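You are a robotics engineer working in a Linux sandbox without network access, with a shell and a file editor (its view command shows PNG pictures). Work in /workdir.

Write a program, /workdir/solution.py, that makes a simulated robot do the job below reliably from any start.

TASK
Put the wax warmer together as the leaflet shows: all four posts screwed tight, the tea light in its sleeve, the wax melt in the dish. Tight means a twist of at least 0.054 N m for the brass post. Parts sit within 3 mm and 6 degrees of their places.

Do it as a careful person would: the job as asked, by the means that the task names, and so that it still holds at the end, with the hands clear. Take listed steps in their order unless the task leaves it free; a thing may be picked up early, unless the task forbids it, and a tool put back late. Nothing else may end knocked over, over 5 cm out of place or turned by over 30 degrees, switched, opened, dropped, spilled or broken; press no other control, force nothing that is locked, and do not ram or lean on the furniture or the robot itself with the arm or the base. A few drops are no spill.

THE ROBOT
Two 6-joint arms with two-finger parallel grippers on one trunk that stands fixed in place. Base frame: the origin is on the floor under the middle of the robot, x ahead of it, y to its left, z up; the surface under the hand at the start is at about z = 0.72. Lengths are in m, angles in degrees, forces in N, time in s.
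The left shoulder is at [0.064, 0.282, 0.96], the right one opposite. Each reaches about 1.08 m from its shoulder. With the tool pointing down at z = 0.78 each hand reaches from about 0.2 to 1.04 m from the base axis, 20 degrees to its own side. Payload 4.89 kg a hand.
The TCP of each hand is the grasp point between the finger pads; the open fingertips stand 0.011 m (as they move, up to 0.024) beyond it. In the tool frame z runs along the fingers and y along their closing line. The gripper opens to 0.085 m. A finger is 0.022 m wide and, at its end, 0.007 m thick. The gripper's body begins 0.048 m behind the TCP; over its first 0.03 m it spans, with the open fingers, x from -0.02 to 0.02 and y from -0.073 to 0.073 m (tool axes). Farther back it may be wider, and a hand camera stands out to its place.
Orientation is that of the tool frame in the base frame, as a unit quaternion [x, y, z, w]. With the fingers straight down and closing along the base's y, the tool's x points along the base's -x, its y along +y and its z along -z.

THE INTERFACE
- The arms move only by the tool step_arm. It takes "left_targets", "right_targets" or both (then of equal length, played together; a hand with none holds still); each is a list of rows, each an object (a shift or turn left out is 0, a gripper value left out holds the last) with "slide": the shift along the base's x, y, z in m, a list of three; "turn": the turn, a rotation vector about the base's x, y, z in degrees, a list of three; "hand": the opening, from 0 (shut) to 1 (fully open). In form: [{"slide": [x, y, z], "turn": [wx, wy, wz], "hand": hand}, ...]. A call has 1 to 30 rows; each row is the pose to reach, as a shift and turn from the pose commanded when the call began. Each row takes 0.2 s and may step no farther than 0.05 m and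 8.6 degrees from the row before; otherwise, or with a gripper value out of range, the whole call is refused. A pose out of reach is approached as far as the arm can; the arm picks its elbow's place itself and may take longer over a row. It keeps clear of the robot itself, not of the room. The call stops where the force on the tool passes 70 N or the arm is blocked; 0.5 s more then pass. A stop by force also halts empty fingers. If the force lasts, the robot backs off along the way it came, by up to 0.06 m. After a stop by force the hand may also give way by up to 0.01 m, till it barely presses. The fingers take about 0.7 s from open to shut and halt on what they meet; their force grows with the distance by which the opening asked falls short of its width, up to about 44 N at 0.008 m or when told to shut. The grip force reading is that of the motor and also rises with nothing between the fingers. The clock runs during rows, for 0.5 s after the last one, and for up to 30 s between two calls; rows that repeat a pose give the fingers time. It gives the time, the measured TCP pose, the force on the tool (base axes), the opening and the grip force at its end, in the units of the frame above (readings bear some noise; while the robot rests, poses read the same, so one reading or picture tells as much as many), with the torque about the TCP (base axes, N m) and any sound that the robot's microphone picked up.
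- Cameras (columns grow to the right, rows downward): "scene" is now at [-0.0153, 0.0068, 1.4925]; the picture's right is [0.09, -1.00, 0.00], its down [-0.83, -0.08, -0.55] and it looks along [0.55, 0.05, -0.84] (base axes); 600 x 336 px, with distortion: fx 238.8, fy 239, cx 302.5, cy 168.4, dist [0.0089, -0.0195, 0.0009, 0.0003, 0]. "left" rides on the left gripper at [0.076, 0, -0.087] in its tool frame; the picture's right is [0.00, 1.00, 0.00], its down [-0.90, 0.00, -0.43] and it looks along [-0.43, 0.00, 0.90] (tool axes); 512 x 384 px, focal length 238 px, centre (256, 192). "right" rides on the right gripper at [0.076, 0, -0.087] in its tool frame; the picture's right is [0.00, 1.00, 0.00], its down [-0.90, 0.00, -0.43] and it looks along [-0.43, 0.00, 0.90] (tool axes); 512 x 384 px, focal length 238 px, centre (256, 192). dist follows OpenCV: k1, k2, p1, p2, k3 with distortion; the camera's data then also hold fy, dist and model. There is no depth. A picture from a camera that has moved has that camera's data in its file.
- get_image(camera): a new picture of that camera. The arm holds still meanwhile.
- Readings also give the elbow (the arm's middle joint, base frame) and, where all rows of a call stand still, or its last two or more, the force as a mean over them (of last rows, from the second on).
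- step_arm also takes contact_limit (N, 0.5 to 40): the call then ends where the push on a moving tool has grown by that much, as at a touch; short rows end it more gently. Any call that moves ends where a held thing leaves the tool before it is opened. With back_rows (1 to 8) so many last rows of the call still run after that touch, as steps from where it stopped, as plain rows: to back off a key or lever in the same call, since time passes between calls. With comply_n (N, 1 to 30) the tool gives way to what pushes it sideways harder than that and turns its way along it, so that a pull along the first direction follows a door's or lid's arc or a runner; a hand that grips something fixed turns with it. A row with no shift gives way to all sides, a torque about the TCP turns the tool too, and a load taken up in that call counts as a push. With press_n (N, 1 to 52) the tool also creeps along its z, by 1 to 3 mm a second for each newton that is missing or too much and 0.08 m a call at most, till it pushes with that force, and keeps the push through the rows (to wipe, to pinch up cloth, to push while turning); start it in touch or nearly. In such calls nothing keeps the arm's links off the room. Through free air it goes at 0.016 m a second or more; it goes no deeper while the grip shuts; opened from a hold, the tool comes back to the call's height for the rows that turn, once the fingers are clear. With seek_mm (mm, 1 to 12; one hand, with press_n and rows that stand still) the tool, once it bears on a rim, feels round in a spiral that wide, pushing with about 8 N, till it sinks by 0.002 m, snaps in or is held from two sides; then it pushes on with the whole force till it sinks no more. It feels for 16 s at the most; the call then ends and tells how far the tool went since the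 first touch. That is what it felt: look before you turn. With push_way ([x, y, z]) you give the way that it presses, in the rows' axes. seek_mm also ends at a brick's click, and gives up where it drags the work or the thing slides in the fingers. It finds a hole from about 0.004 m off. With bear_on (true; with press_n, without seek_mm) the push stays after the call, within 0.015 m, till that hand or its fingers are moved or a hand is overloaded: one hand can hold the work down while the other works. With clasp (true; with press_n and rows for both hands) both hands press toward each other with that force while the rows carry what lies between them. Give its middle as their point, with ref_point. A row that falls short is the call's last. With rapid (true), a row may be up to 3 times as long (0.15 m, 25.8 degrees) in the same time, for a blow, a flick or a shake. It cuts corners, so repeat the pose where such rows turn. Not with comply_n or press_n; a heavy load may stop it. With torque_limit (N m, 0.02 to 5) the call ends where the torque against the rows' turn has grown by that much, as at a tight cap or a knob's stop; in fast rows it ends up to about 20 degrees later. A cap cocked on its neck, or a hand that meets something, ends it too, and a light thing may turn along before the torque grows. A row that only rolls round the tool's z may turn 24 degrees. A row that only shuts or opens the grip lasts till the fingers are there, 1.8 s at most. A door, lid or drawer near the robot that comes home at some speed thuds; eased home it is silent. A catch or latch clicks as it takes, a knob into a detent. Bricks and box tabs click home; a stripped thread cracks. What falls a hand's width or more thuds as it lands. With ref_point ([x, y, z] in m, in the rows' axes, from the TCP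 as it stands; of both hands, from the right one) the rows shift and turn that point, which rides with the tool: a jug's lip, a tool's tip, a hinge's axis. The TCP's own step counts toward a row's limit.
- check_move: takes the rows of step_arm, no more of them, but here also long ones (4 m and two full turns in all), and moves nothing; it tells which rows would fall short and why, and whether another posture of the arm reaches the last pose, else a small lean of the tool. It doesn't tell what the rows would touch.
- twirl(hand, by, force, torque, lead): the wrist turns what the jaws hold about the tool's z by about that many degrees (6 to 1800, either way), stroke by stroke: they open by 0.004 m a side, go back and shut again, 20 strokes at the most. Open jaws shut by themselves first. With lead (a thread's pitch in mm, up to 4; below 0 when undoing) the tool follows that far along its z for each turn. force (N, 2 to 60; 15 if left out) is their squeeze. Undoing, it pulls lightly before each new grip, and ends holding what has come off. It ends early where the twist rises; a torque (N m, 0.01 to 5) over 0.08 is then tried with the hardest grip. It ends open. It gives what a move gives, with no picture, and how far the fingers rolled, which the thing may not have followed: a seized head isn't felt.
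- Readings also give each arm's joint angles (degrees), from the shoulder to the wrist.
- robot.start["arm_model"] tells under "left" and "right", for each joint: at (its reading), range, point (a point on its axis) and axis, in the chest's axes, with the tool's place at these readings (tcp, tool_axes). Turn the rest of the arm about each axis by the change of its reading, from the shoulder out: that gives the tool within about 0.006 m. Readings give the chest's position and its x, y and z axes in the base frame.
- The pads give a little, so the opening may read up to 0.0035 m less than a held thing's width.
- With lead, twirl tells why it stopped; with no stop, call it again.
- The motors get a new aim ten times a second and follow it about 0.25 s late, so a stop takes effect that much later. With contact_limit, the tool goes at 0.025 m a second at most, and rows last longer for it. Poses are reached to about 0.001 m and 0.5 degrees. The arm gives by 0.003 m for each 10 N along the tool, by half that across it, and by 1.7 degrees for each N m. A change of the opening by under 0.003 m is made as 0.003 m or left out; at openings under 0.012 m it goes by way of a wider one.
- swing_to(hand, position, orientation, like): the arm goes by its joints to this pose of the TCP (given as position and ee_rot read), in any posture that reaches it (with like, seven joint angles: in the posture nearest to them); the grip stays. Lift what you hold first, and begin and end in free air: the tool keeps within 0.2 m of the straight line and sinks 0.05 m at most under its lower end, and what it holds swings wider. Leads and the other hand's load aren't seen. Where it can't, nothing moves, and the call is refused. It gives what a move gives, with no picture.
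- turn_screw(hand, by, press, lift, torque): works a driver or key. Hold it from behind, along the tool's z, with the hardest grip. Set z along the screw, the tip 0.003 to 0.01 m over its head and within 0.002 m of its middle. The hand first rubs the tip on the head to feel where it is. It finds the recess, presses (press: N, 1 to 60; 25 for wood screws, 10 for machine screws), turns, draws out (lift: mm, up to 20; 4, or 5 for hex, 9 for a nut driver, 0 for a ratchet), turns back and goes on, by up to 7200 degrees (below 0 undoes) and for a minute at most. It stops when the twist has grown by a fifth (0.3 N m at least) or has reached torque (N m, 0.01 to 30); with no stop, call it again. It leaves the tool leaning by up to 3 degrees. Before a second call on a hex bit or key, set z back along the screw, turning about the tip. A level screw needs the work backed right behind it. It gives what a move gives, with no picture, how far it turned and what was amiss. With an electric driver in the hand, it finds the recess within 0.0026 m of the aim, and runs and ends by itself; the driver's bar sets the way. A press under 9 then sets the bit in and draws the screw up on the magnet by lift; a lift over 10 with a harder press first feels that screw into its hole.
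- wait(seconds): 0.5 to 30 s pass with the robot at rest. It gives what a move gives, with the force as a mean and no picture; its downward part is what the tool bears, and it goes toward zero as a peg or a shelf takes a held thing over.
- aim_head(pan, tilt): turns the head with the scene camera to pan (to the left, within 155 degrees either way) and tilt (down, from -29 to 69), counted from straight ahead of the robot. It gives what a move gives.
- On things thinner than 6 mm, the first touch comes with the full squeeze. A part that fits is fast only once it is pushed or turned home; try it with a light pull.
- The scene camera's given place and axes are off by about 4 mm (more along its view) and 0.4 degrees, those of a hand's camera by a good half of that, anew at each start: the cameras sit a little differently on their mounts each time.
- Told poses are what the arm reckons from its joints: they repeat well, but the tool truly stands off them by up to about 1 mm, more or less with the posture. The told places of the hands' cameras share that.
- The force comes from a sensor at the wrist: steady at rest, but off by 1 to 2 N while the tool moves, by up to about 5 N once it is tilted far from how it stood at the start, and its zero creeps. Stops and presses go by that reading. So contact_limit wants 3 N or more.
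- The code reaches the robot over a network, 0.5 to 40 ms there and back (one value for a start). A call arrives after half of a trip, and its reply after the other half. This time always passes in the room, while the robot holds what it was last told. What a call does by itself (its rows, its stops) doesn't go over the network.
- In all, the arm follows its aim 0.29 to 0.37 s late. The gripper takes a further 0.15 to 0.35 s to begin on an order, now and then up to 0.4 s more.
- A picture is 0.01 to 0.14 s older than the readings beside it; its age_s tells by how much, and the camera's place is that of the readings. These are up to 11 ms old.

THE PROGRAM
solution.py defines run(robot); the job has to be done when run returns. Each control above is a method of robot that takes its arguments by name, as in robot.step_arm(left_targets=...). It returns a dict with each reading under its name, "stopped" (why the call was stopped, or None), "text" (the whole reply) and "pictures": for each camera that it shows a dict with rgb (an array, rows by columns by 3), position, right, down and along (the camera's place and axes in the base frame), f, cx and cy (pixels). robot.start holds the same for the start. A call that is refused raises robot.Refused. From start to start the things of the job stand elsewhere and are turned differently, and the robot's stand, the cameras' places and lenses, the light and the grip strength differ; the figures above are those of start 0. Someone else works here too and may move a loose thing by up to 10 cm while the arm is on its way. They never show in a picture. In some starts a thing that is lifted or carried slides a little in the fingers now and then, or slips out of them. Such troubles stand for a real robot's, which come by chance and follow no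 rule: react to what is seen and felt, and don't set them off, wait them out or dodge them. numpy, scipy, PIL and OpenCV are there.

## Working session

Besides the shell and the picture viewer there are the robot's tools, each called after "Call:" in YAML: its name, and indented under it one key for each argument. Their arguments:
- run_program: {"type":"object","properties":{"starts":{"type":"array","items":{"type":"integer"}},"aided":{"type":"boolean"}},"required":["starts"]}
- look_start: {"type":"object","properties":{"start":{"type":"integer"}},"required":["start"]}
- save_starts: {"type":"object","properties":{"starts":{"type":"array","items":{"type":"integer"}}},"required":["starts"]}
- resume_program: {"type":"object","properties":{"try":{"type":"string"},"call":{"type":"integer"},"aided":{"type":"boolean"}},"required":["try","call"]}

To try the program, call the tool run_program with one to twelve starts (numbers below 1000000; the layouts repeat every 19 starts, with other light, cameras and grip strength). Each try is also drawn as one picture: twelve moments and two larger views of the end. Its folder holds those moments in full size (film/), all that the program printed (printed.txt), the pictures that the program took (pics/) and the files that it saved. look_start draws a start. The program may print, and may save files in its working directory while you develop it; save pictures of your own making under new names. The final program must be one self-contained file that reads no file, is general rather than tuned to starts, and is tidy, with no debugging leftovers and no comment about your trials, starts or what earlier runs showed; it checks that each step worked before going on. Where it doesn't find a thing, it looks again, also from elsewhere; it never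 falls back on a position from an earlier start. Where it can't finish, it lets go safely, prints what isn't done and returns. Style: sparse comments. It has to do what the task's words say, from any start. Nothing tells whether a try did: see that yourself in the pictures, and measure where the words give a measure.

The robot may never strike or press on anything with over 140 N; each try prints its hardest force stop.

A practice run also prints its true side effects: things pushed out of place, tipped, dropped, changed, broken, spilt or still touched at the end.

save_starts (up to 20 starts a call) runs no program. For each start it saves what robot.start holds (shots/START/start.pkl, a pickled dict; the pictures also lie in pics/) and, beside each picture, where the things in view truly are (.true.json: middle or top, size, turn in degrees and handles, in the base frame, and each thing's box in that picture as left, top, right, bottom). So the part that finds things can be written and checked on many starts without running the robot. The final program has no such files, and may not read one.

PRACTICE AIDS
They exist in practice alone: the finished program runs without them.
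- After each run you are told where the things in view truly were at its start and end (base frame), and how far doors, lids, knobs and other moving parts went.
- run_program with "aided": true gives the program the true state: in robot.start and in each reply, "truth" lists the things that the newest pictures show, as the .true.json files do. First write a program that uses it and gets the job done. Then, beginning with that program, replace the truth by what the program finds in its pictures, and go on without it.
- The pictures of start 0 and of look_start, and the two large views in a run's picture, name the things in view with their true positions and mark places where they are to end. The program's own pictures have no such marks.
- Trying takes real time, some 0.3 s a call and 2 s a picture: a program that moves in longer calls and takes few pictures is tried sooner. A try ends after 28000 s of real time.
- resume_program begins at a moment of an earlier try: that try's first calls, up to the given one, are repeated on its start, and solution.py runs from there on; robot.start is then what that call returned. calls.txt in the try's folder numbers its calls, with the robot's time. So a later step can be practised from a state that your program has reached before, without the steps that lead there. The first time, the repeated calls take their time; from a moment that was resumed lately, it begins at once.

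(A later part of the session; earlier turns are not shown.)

View /workdir/pics/m2.png

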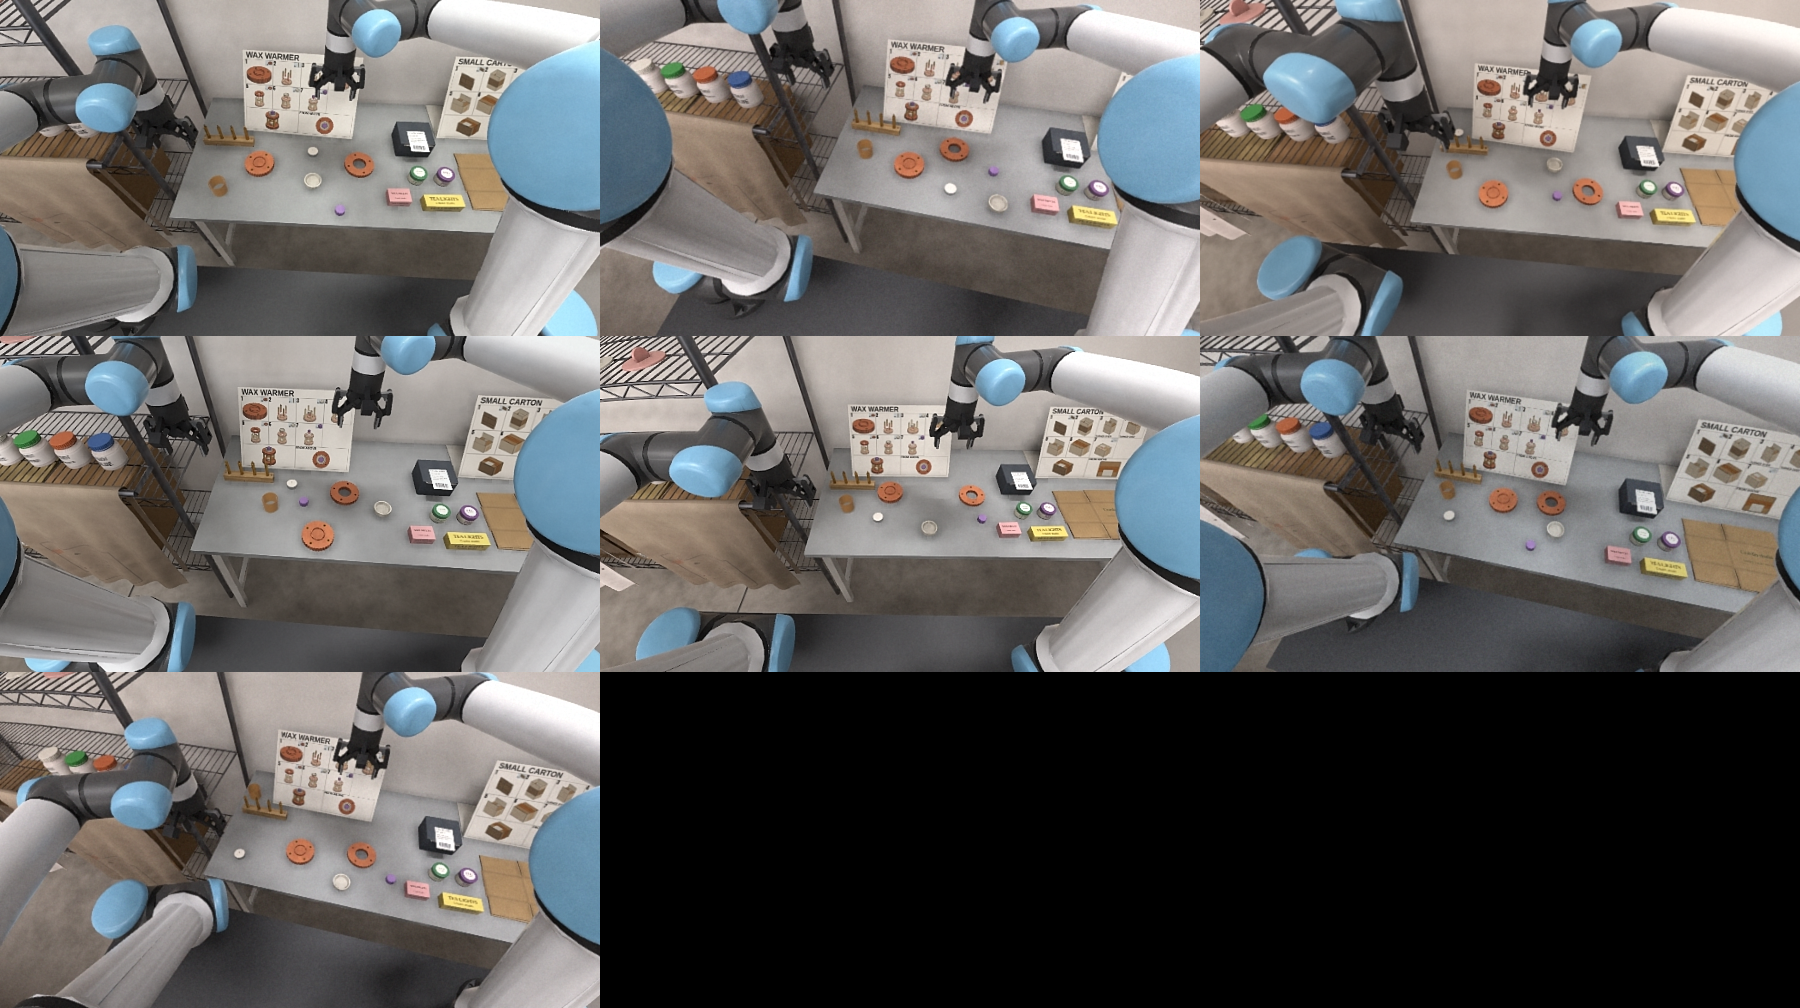

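```bash
mkdir -p /workdir/dev; cd /workdir; cat > dev/base0.py <<'E'
import numpy as np, cv2, pickle
from scipy.spatial.transform import Rotation as Rot

DOWN = Rot.from_quat([0, 1, 0, 0])
def ori(yaw=0, pitch=0):
    # pitch>0: fingers lean away from the camera side
    return Rot.from_euler('z', yaw, degrees=True) * Rot.from_euler('y', -pitch, degrees=True) * DOWN

class Bot:
    def __init__(s, robot):
        s.r = robot; s.last = robot.start; s.n = 0
    def pos(s, h): return np.array(s.last[h + '_position'], float)
    def rot(s, h): return Rot.from_quat(s.last[h + '_ee_rot'])
    def call(s, name, **kw):
        r = getattr(s.r, name)(**kw)
        if 'left_position' in r: s.last = r
        return r
    def go(s, h, p=None, R=None, hand=None, step=0.04, astep=8.0, hold=0, **kw):
        for _ in range(5):
            p0, R0 = s.pos(h), s.rot(h)
            d = np.zeros(3) if p is None else np.array(p) - p0
            w = np.zeros(3) if R is None else (R * R0.inv()).as_rotvec(degrees=True)
            n = int(max(1, np.ceil(np.linalg.norm(d) / step), np.ceil(np.linalg.norm(w) / astep)))
            m = min(n, 30 - hold)
            rows = [dict(slide=(d * (i + 1) / n).tolist(), turn=(w * (i + 1) / n).tolist()) for i in range(m)]
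            rows += [dict(rows[-1]) for _ in range(hold)]
            if hand is not None:
                for r in rows: r['hand'] = hand
            r = s.call('step_arm', **{h + '_targets': rows}, **kw)
            if m == n or r['stopped']: return r
    def pic(s, cam, name=None):
        r = s.call('get_image', camera=cam)
        p = r['pictures'][cam]
        if name:
            q = dict(p); q['state'] = {k: v for k, v in s.last.items() if k not in ('pictures', 'arm_model')}; q['truth'] = r.get('truth')
            pickle.dump(q, open(name + '.pkl', 'wb'))
        return p
def truth(r, name):
    return [t for t in r['truth'] if t['name'] == name]
E
cat > dev/e1.py <<'E'
def run(robot):
    b = Bot(robot)
    T = robot.start['truth']
    print(type(T), str(T)[:600])
    r = b.go('right', [0.45, -0.30, 1.05], ori(0))
    print(r['text']); print(r.keys())
    L = np.array([0.724, 0.145, 0.848])
    r = b.go('left', [0.45, 0.14, 1.0], ori(0, 30))
    print(r['text'])
    r = b.call('get_image', camera='left'); print(r['text']); print(r.keys())
    r = b.go('left', [0.56, 0.14, 0.96], ori(0, 30)); b.pic('left')
    for y in (0.27, 0.14, 0.02):
        r = b.go('left', [0.64, y, 0.97], ori(0, 35)); b.pic('left')
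        r = b.go('left', [0.62, y, 0.90], ori(0, 35)); b.pic('left')
        print(r['stopped'])
    b.go('left', [0.5, 0.1, 0.95], ori(0, 0))
    b.go('left', [0.434, 0.095, 0.80], ori(0, 0)); b.pic('left', 'base0')
    b.go('left', [0.50, 0.095, 0.80], ori(0, -25)); b.pic('left', 'base1')
    b.go('left', [0.38, 0.095, 0.80], ori(0, 20)); b.pic('left', 'base2')
    b.go('left', [0.433, -0.129, 0.80], ori(0, 0)); b.pic('left', 'ring0')
    b.go('left', [0.38, -0.129, 0.80], ori(0, 20)); b.pic('left', 'ring1')
    b.go('left', [0.43, 0.0, 0.88], ori(0, 0))
    b.go('left', [0.43, 0.34, 0.82], ori(0, 0)); b.pic('left', 'sleeve0')
    b.go('left', [0.50, 0.206, 0.80], ori(0, 0)); b.pic('left', 'light0')
    b.go('left', [0.53, 0.265, 0.80], ori(0, 40)); b.pic('left', 'posts0')
    b.go('left', [0.55, 0.265, 0.86], ori(0, 0)); b.pic('left', 'posts1')
    b.go('right', [0.45, -0.252, 0.79], ori(0, 0)); b.pic('right', 'dish0')
    b.go('right', [0.42, -0.252, 0.79], ori(0, 35)); b.pic('right', 'dish1')
    b.go('right', [0.54, -0.022, 0.79], ori(0, 0)); b.pic('right', 'melt0')
E
cat dev/base0.py dev/e1.py > solution.py
```

```text
(no output)
```

Call:
run_program:
  starts: [0]
  aided: true

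```text
start 0: the program ran to its end; ended at 39 s after 43 calls; force stops 0; side effects: none; picture: runs/002_start0/film.png
truly, at the start (base frame, m): warmer base middle [0.434, 0.095, 0.733], turned -151.0 degrees; tea light middle [0.506, 0.206, 0.728], turned -92.0 degrees; amber glass sleeve middle [0.428, 0.34, 0.743], turned 150.0 degrees; top ring middle [0.433, -0.129, 0.727], turned 106.0 degrees; melt dish middle [0.465, -0.252, 0.732], turned 168.0 degrees; wax melt middle [0.554, -0.022, 0.73], turned -80.0 degrees; brass post middle [0.59, 0.337, 0.769], turned -90.0 degrees; brass post middle [0.59, 0.289, 0.769], turned -90.0 degrees; brass post middle [0.59, 0.241, 0.769], turned -90.0 degrees; brass post middle [0.59, 0.193, 0.769], turned -90.0 degrees; wax warmer leaflet middle [0.724, 0.145, 0.848], turned -94.0 degrees; address label middle [0.568, -0.415, 0.795], turned -90.0 degrees; wax melt box middle [0.375, -0.335, 0.736], turned -88.0 degrees; label feeder middle [0.606, -0.415, 0.757], turned -90.0 degrees; cedar candle tin middle [0.46, -0.41, 0.741], turned -90.0 degrees; pigment jar middle [0.53, 0.703, 0.884], turned -90.0 degrees
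truly, at the end (base frame, m): warmer base middle [0.434, 0.095, 0.733], turned -151.0 degrees; tea light middle [0.506, 0.206, 0.728], turned -92.0 degrees; amber glass sleeve middle [0.428, 0.34, 0.743], turned 150.0 degrees; top ring middle [0.433, -0.129, 0.727], turned 106.0 degrees; melt dish middle [0.465, -0.252, 0.732], turned 168.0 degrees; wax melt middle [0.554, -0.022, 0.73], turned -80.0 degrees; brass post middle [0.59, 0.289, 0.769], turned -90.0 degrees; brass post middle [0.59, 0.241, 0.769], turned -90.0 degrees; brass post middle [0.59, 0.193, 0.769], turned -90.0 degrees; wax warmer leaflet middle [0.724, 0.145, 0.848], turned -94.0 degrees; wax melt box middle [0.375, -0.335, 0.736], turned -88.0 degrees; cedar candle tin middle [0.46, -0.41, 0.741], turned -90.0 degrees; label feeder middle [0.606, -0.415, 0.757], turned -90.0 degrees
.046], 'yaw': 150.0, 'tilt': 0, 'foot_top_z': [0.72, 0.766]}, {'name': 'top ring', 'centre': [0.433, -0.129, 0.727], 'size': [0.104, 0.104, 0.015], 'yaw': 106.0, 'tilt': 0, 'foot_top_z': [0.72, 0.735]}, {'name': 'melt dish', 'c
t: 2.1
left_position: [0.3702, 0.2949, 0.9763]
left_ee_rot: [0.004, 1.0, 0.002, -0.001]
left_ft_force: [-0.1, 0.4, 0.3]
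left_moment: [-0.06, -0.01, 0.0]
left_gripper_width: 0.0851
left_finger_force: 0.0
left_joint angles: [-1.5, -22.2, 0.0, 132.3, 110.0, 90.2, -1.9]
left_elbow: [-0.1001, 0.4091, 1.3529]
right_position: [0.4496, -0.2998, 1.0504]
right_ee_rot: [0.001, 1.0, 0.002, 0.001]
right_ft_force: [0.2, 0.3, -0.1]
right_moment: [-0.03, 0.04, -0.03]
right_gripper_width: 0.0851
right_finger_force: 0.0
right_joint angles: [-2.2, -13.5, 0.0, 115.4, 102.0, 89.8, -2.1]
right_elbow: [-0.0391, -0.409, 1.373]
right joints allow a turn about the tool's z of: [170.0, -170.0]
chest position: [-0.0, -0.0, 0.9601]
chest axes: [[1.0, -0.0001, 0.0], [0.0001, 1.0, 0.0], [0.0, 0.0, 1.0]]
head pan, tilt: [5.4, 56.7]
dict_keys(['stopped', 'text', 't', 'left_position', 'left_ee_rot', 'left_ft_force', 'left_moment', 'left_gripper_width', 'left_finger_force', 'left_joint angles', 'left_elbow', 'right_position', 'right_ee_rot', 'right_ft_force', 'right_moment', 'right_gripper_width', 'right_finger_force', 'right_joint angles', 'right_elbow', "right joints allow a turn about the tool's z of", 'chest position', 'chest axes', 'head pan, tilt', 'truth', 'pictures'])
t: 3.8
left_position: [0.4495, 0.1399, 1.0]
left_ee_rot: [-0.001, 0.966, 0.0, 0.257]
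left_ft_force: [-1.6, -1.3, -0.9]
left_moment: [0.16, -0.27, 0.1]
left_gripper_width: 0.0851
left_finger_force: 0.2
left_joint angles: [26.0, -6.8, 0.0, 130.5, 151.0, 102.6, 23.0]
left_elbow: [0.0121, 0.4359, 1.382]
right_position: [0.4497, -0.2998, 1.0502]
right_ee_rot: [0.001, 1.0, 0.0, 0.0]
right_ft_force: [0.3, 0.4, -0.2]
right_moment: [-0.05, 0.05, -0.02]
right_gripper_width: 0.0851
right_finger_force: 0.1
right_joint angles: [-2.1, -13.4, 0.0, 115.3, 101.9, 90.0, -2.0]
right_elbow: [-0.0379, -0.4091, 1.3739]
left joints allow a turn about the tool's z of: [190.0, -150.0]
chest position: [-0.0, -0.0001, 0.9601]
chest axes: [[1.0, -0.0001, 0.0], [0.0001, 1.0, 0.0], [0.0, 0.0, 1.0]]
head pan, tilt: [5.4, 56.7]
taken
dict_keys(['stopped', 'text', 'taken', 'truth', 'pictures'])
stopped in row 3 (left hand): the arm was blocked (forearm on something outside); the commanded pose is now the measured one
None
None
```

```bash
cd /workdir/runs/002_start0; ls . pics film; cat calls.txt | cut -c1-250 | head -60
```

```text
.:
base0.pkl
base1.pkl
base2.pkl
calls.txt
dish0.pkl
dish1.pkl
film
film.png
light0.pkl
melt0.pkl
pics
posts0.pkl
posts1.pkl
printed.txt
ring0.pkl
ring1.pkl
sleeve0.pkl
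solution.py

film:
00_0s.png
01_5s.png
02_5s.png
03_10s.png
04_16s.png
05_16s.png
06_21s.png
07_21s.png
08_29s.png
09_35s.png
10_35s.png
11_39s.png

pics:
000_left.json
000_left.png
000_right.json
000_right.png
000_scene.json
000_scene.png
003_left.json
003_left.png
006_left.json
006_left.png
008_left.json
008_left.png
010_left.json
010_left.png
013_left.json
013_left.png
015_left.json
015_left.png
017_left.json
017_left.png
019_left.json
019_left.png
023_left.json
023_left.png
025_left.json
025_left.png
028_left.json
028_left.png
030_left.json
030_left.png
032_left.json
032_left.png
036_left.json
036_left.png
038_left.json
038_left.png
040_left.json
040_left.png
042_left.json
042_left.png
045_right.json
045_right.png
047_right.json
047_right.png
049_right.json
049_right.png
1 2.1 s step_arm
2 3.8 s step_arm
3 3.8 s get_image
4 5.1 s step_arm
5 5.2 s get_image
6 7.3 s step_arm
7 7.3 s get_image
8 9.1 s step_arm
9 9.1 s get_image
10 10.2 s step_arm
11 10.2 s get_image
12 11.3 s step_arm
13 11.3 s get_image
14 12.8 s step_arm
15 12.8 s get_image
16 13.9 s step_arm
17 14.0 s get_image
18 15.7 s step_arm
19 17.4 s step_arm
20 17.4 s get_image
21 18.9 s step_arm
22 18.9 s get_image
23 20.9 s step_arm
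24 20.9 s get_image
25 22.8 s step_arm
26 22.8 s get_image
27 24.1 s step_arm
28 24.2 s get_image
29 25.7 s step_arm
30 28.6 s step_arm
31 28.6 s get_image
32 29.9 s step_arm
33 29.9 s get_image
34 31.6 s step_arm
35 31.6 s get_image
36 32.6 s step_arm
37 32.6 s get_image
38 34.7 s step_arm
39 34.7 s get_image
40 36.6 s step_arm
41 36.6 s get_image
42 38.7 s step_arm
43 38.8 s get_image
```

View /workdir/runs/002_start0/film.png

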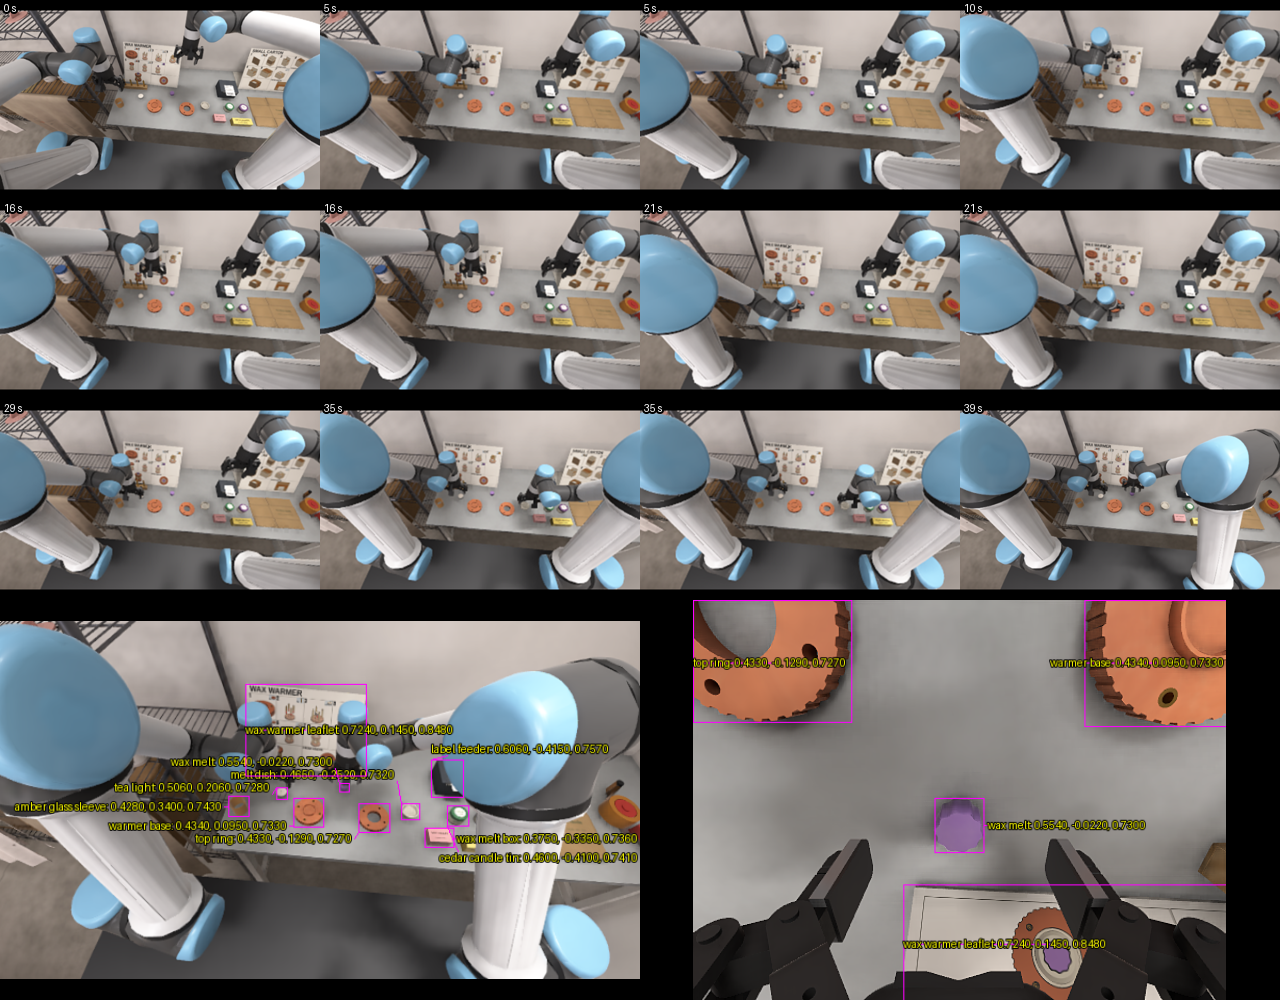

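```bash
cd /workdir; cat > dev/mont.py <<'E'
import sys
from PIL import Image, ImageDraw
def mont(out, files, cols=3, scale=1.0, rot=True):
    ims=[]
    for f in files:
        im=Image.open(f).convert('RGB')
        if rot and im.size==(512,384): im=im.rotate(180)
        if scale!=1: im=im.resize((int(im.width*scale),int(im.height*scale)),Image.LANCZOS)
        ImageDraw.Draw(im).text((3,3),f.split('/')[-1],fill=(255,255,0))
        ims.append(im)
    w=max(i.width for i in ims);h=max(i.height for i in ims)
    W=Image.new('RGB',(w*cols,h*((len(ims)+cols-1)//cols)))
    for k,im in enumerate(ims): W.paste(im,((k%cols)*w,(k//cols)*h))
    W.save(out)
if __name__=='__main__':
    mont(sys.argv[1],sys.argv[4:],int(sys.argv[2]),float(sys.argv[3]))
E
P=runs/002_start0/pics; python3 dev/mont.py pics/a.png 2 1.8 $P/006_left.png $P/008_left.png $P/013_left.png $P/017_left.png
```

```text
(no output)
```

View /workdir/pics/a.png

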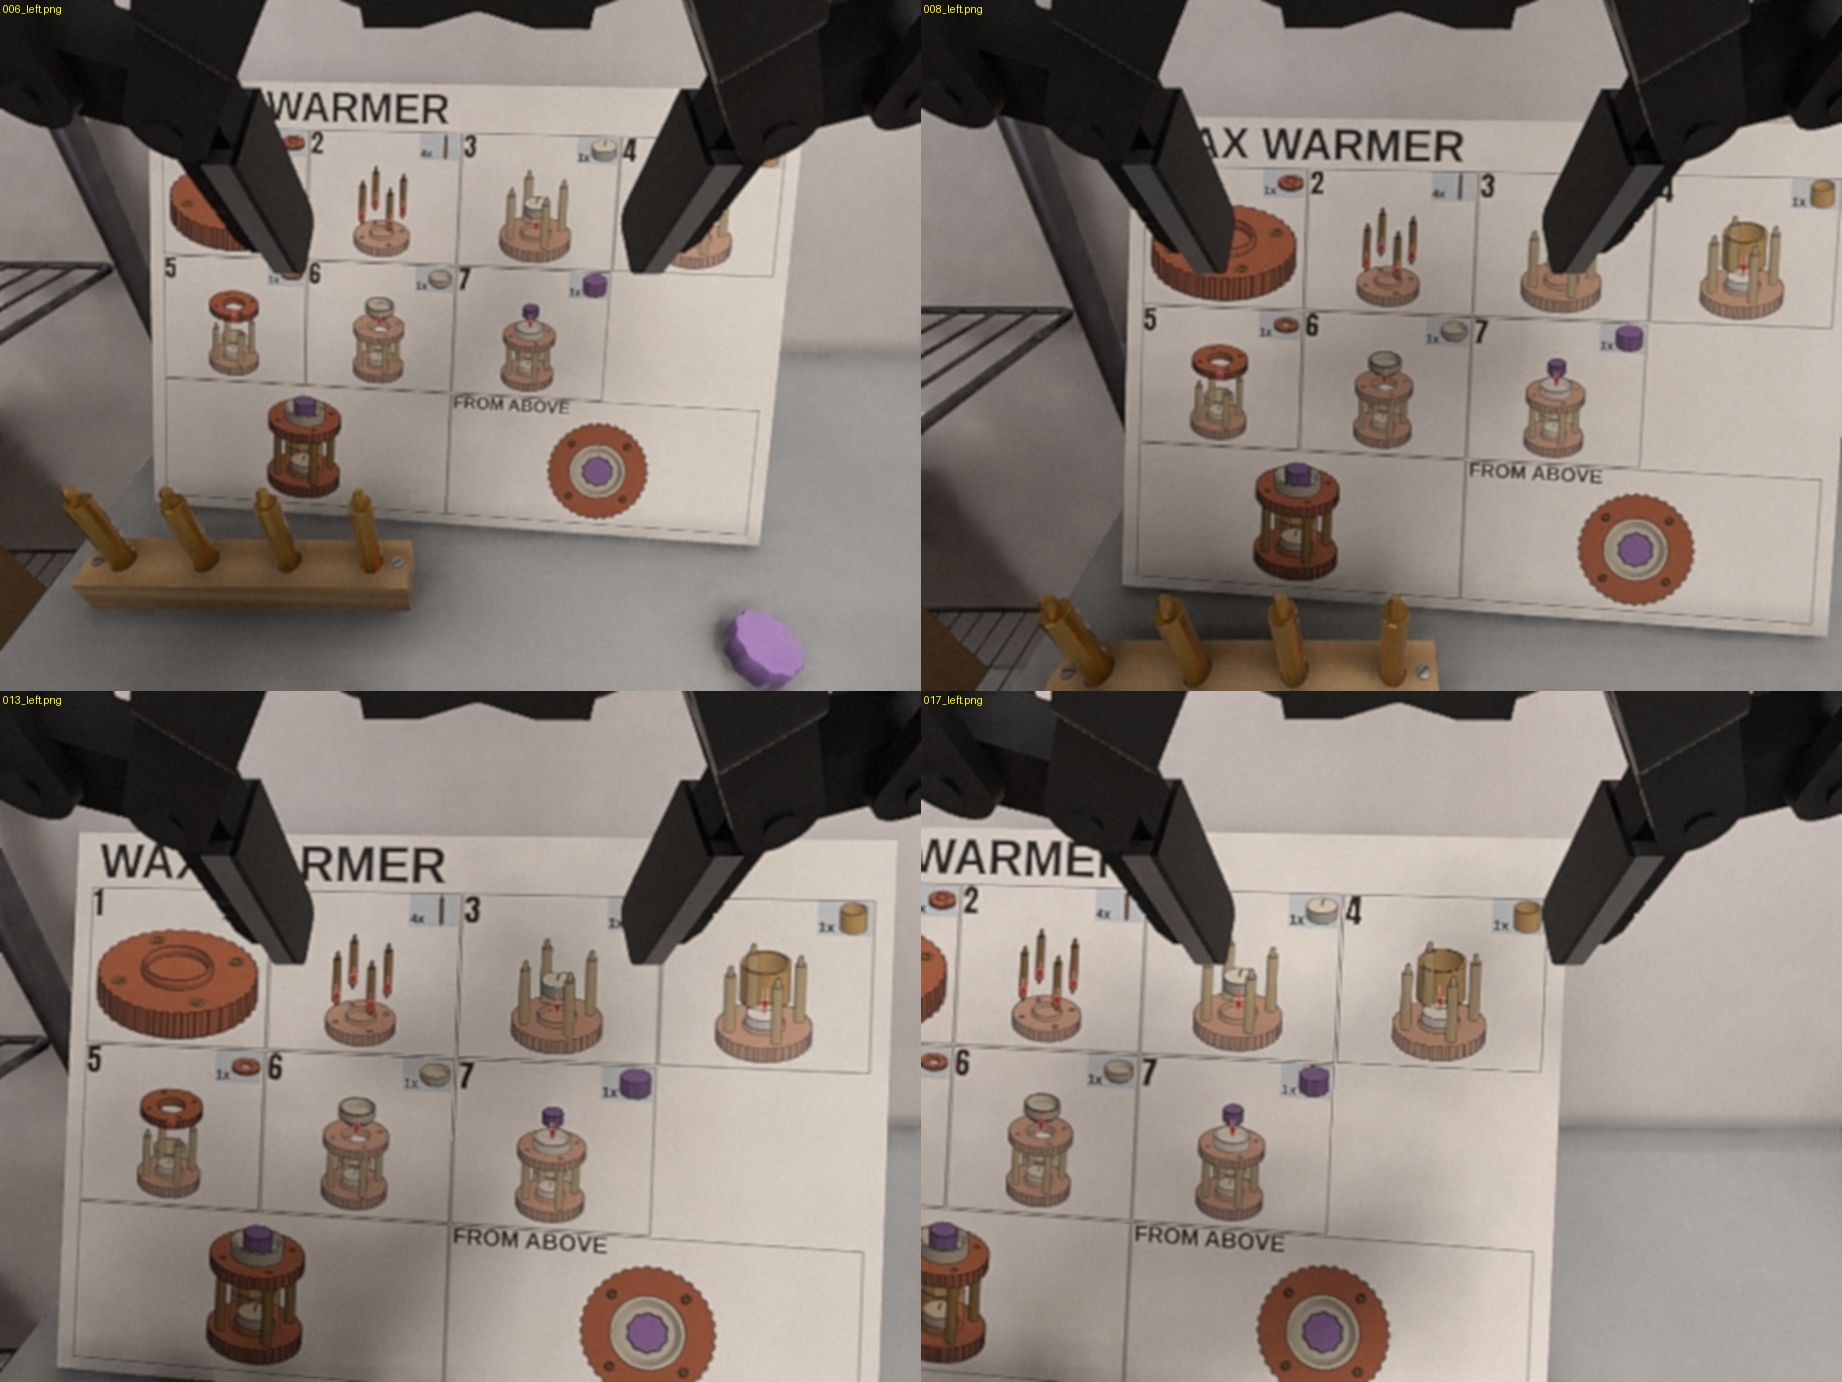

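```bash
cd /workdir; P=runs/002_start0/pics; python3 dev/mont.py pics/a.png 2 1.8 $P/025_left.png $P/028_left.png $P/030_left.png $P/032_left.png;  python3 dev/mont.py pics/b.png 2 1.8 $P/036_left.png $P/038_left.png $P/040_left.png $P/042_left.png; python3 dev/mont.py pics/c.png 2 1.8 $P/023_left.png $P/045_right.png $P/047_right.png $P/049_right.png
```

```text
(no output)
```

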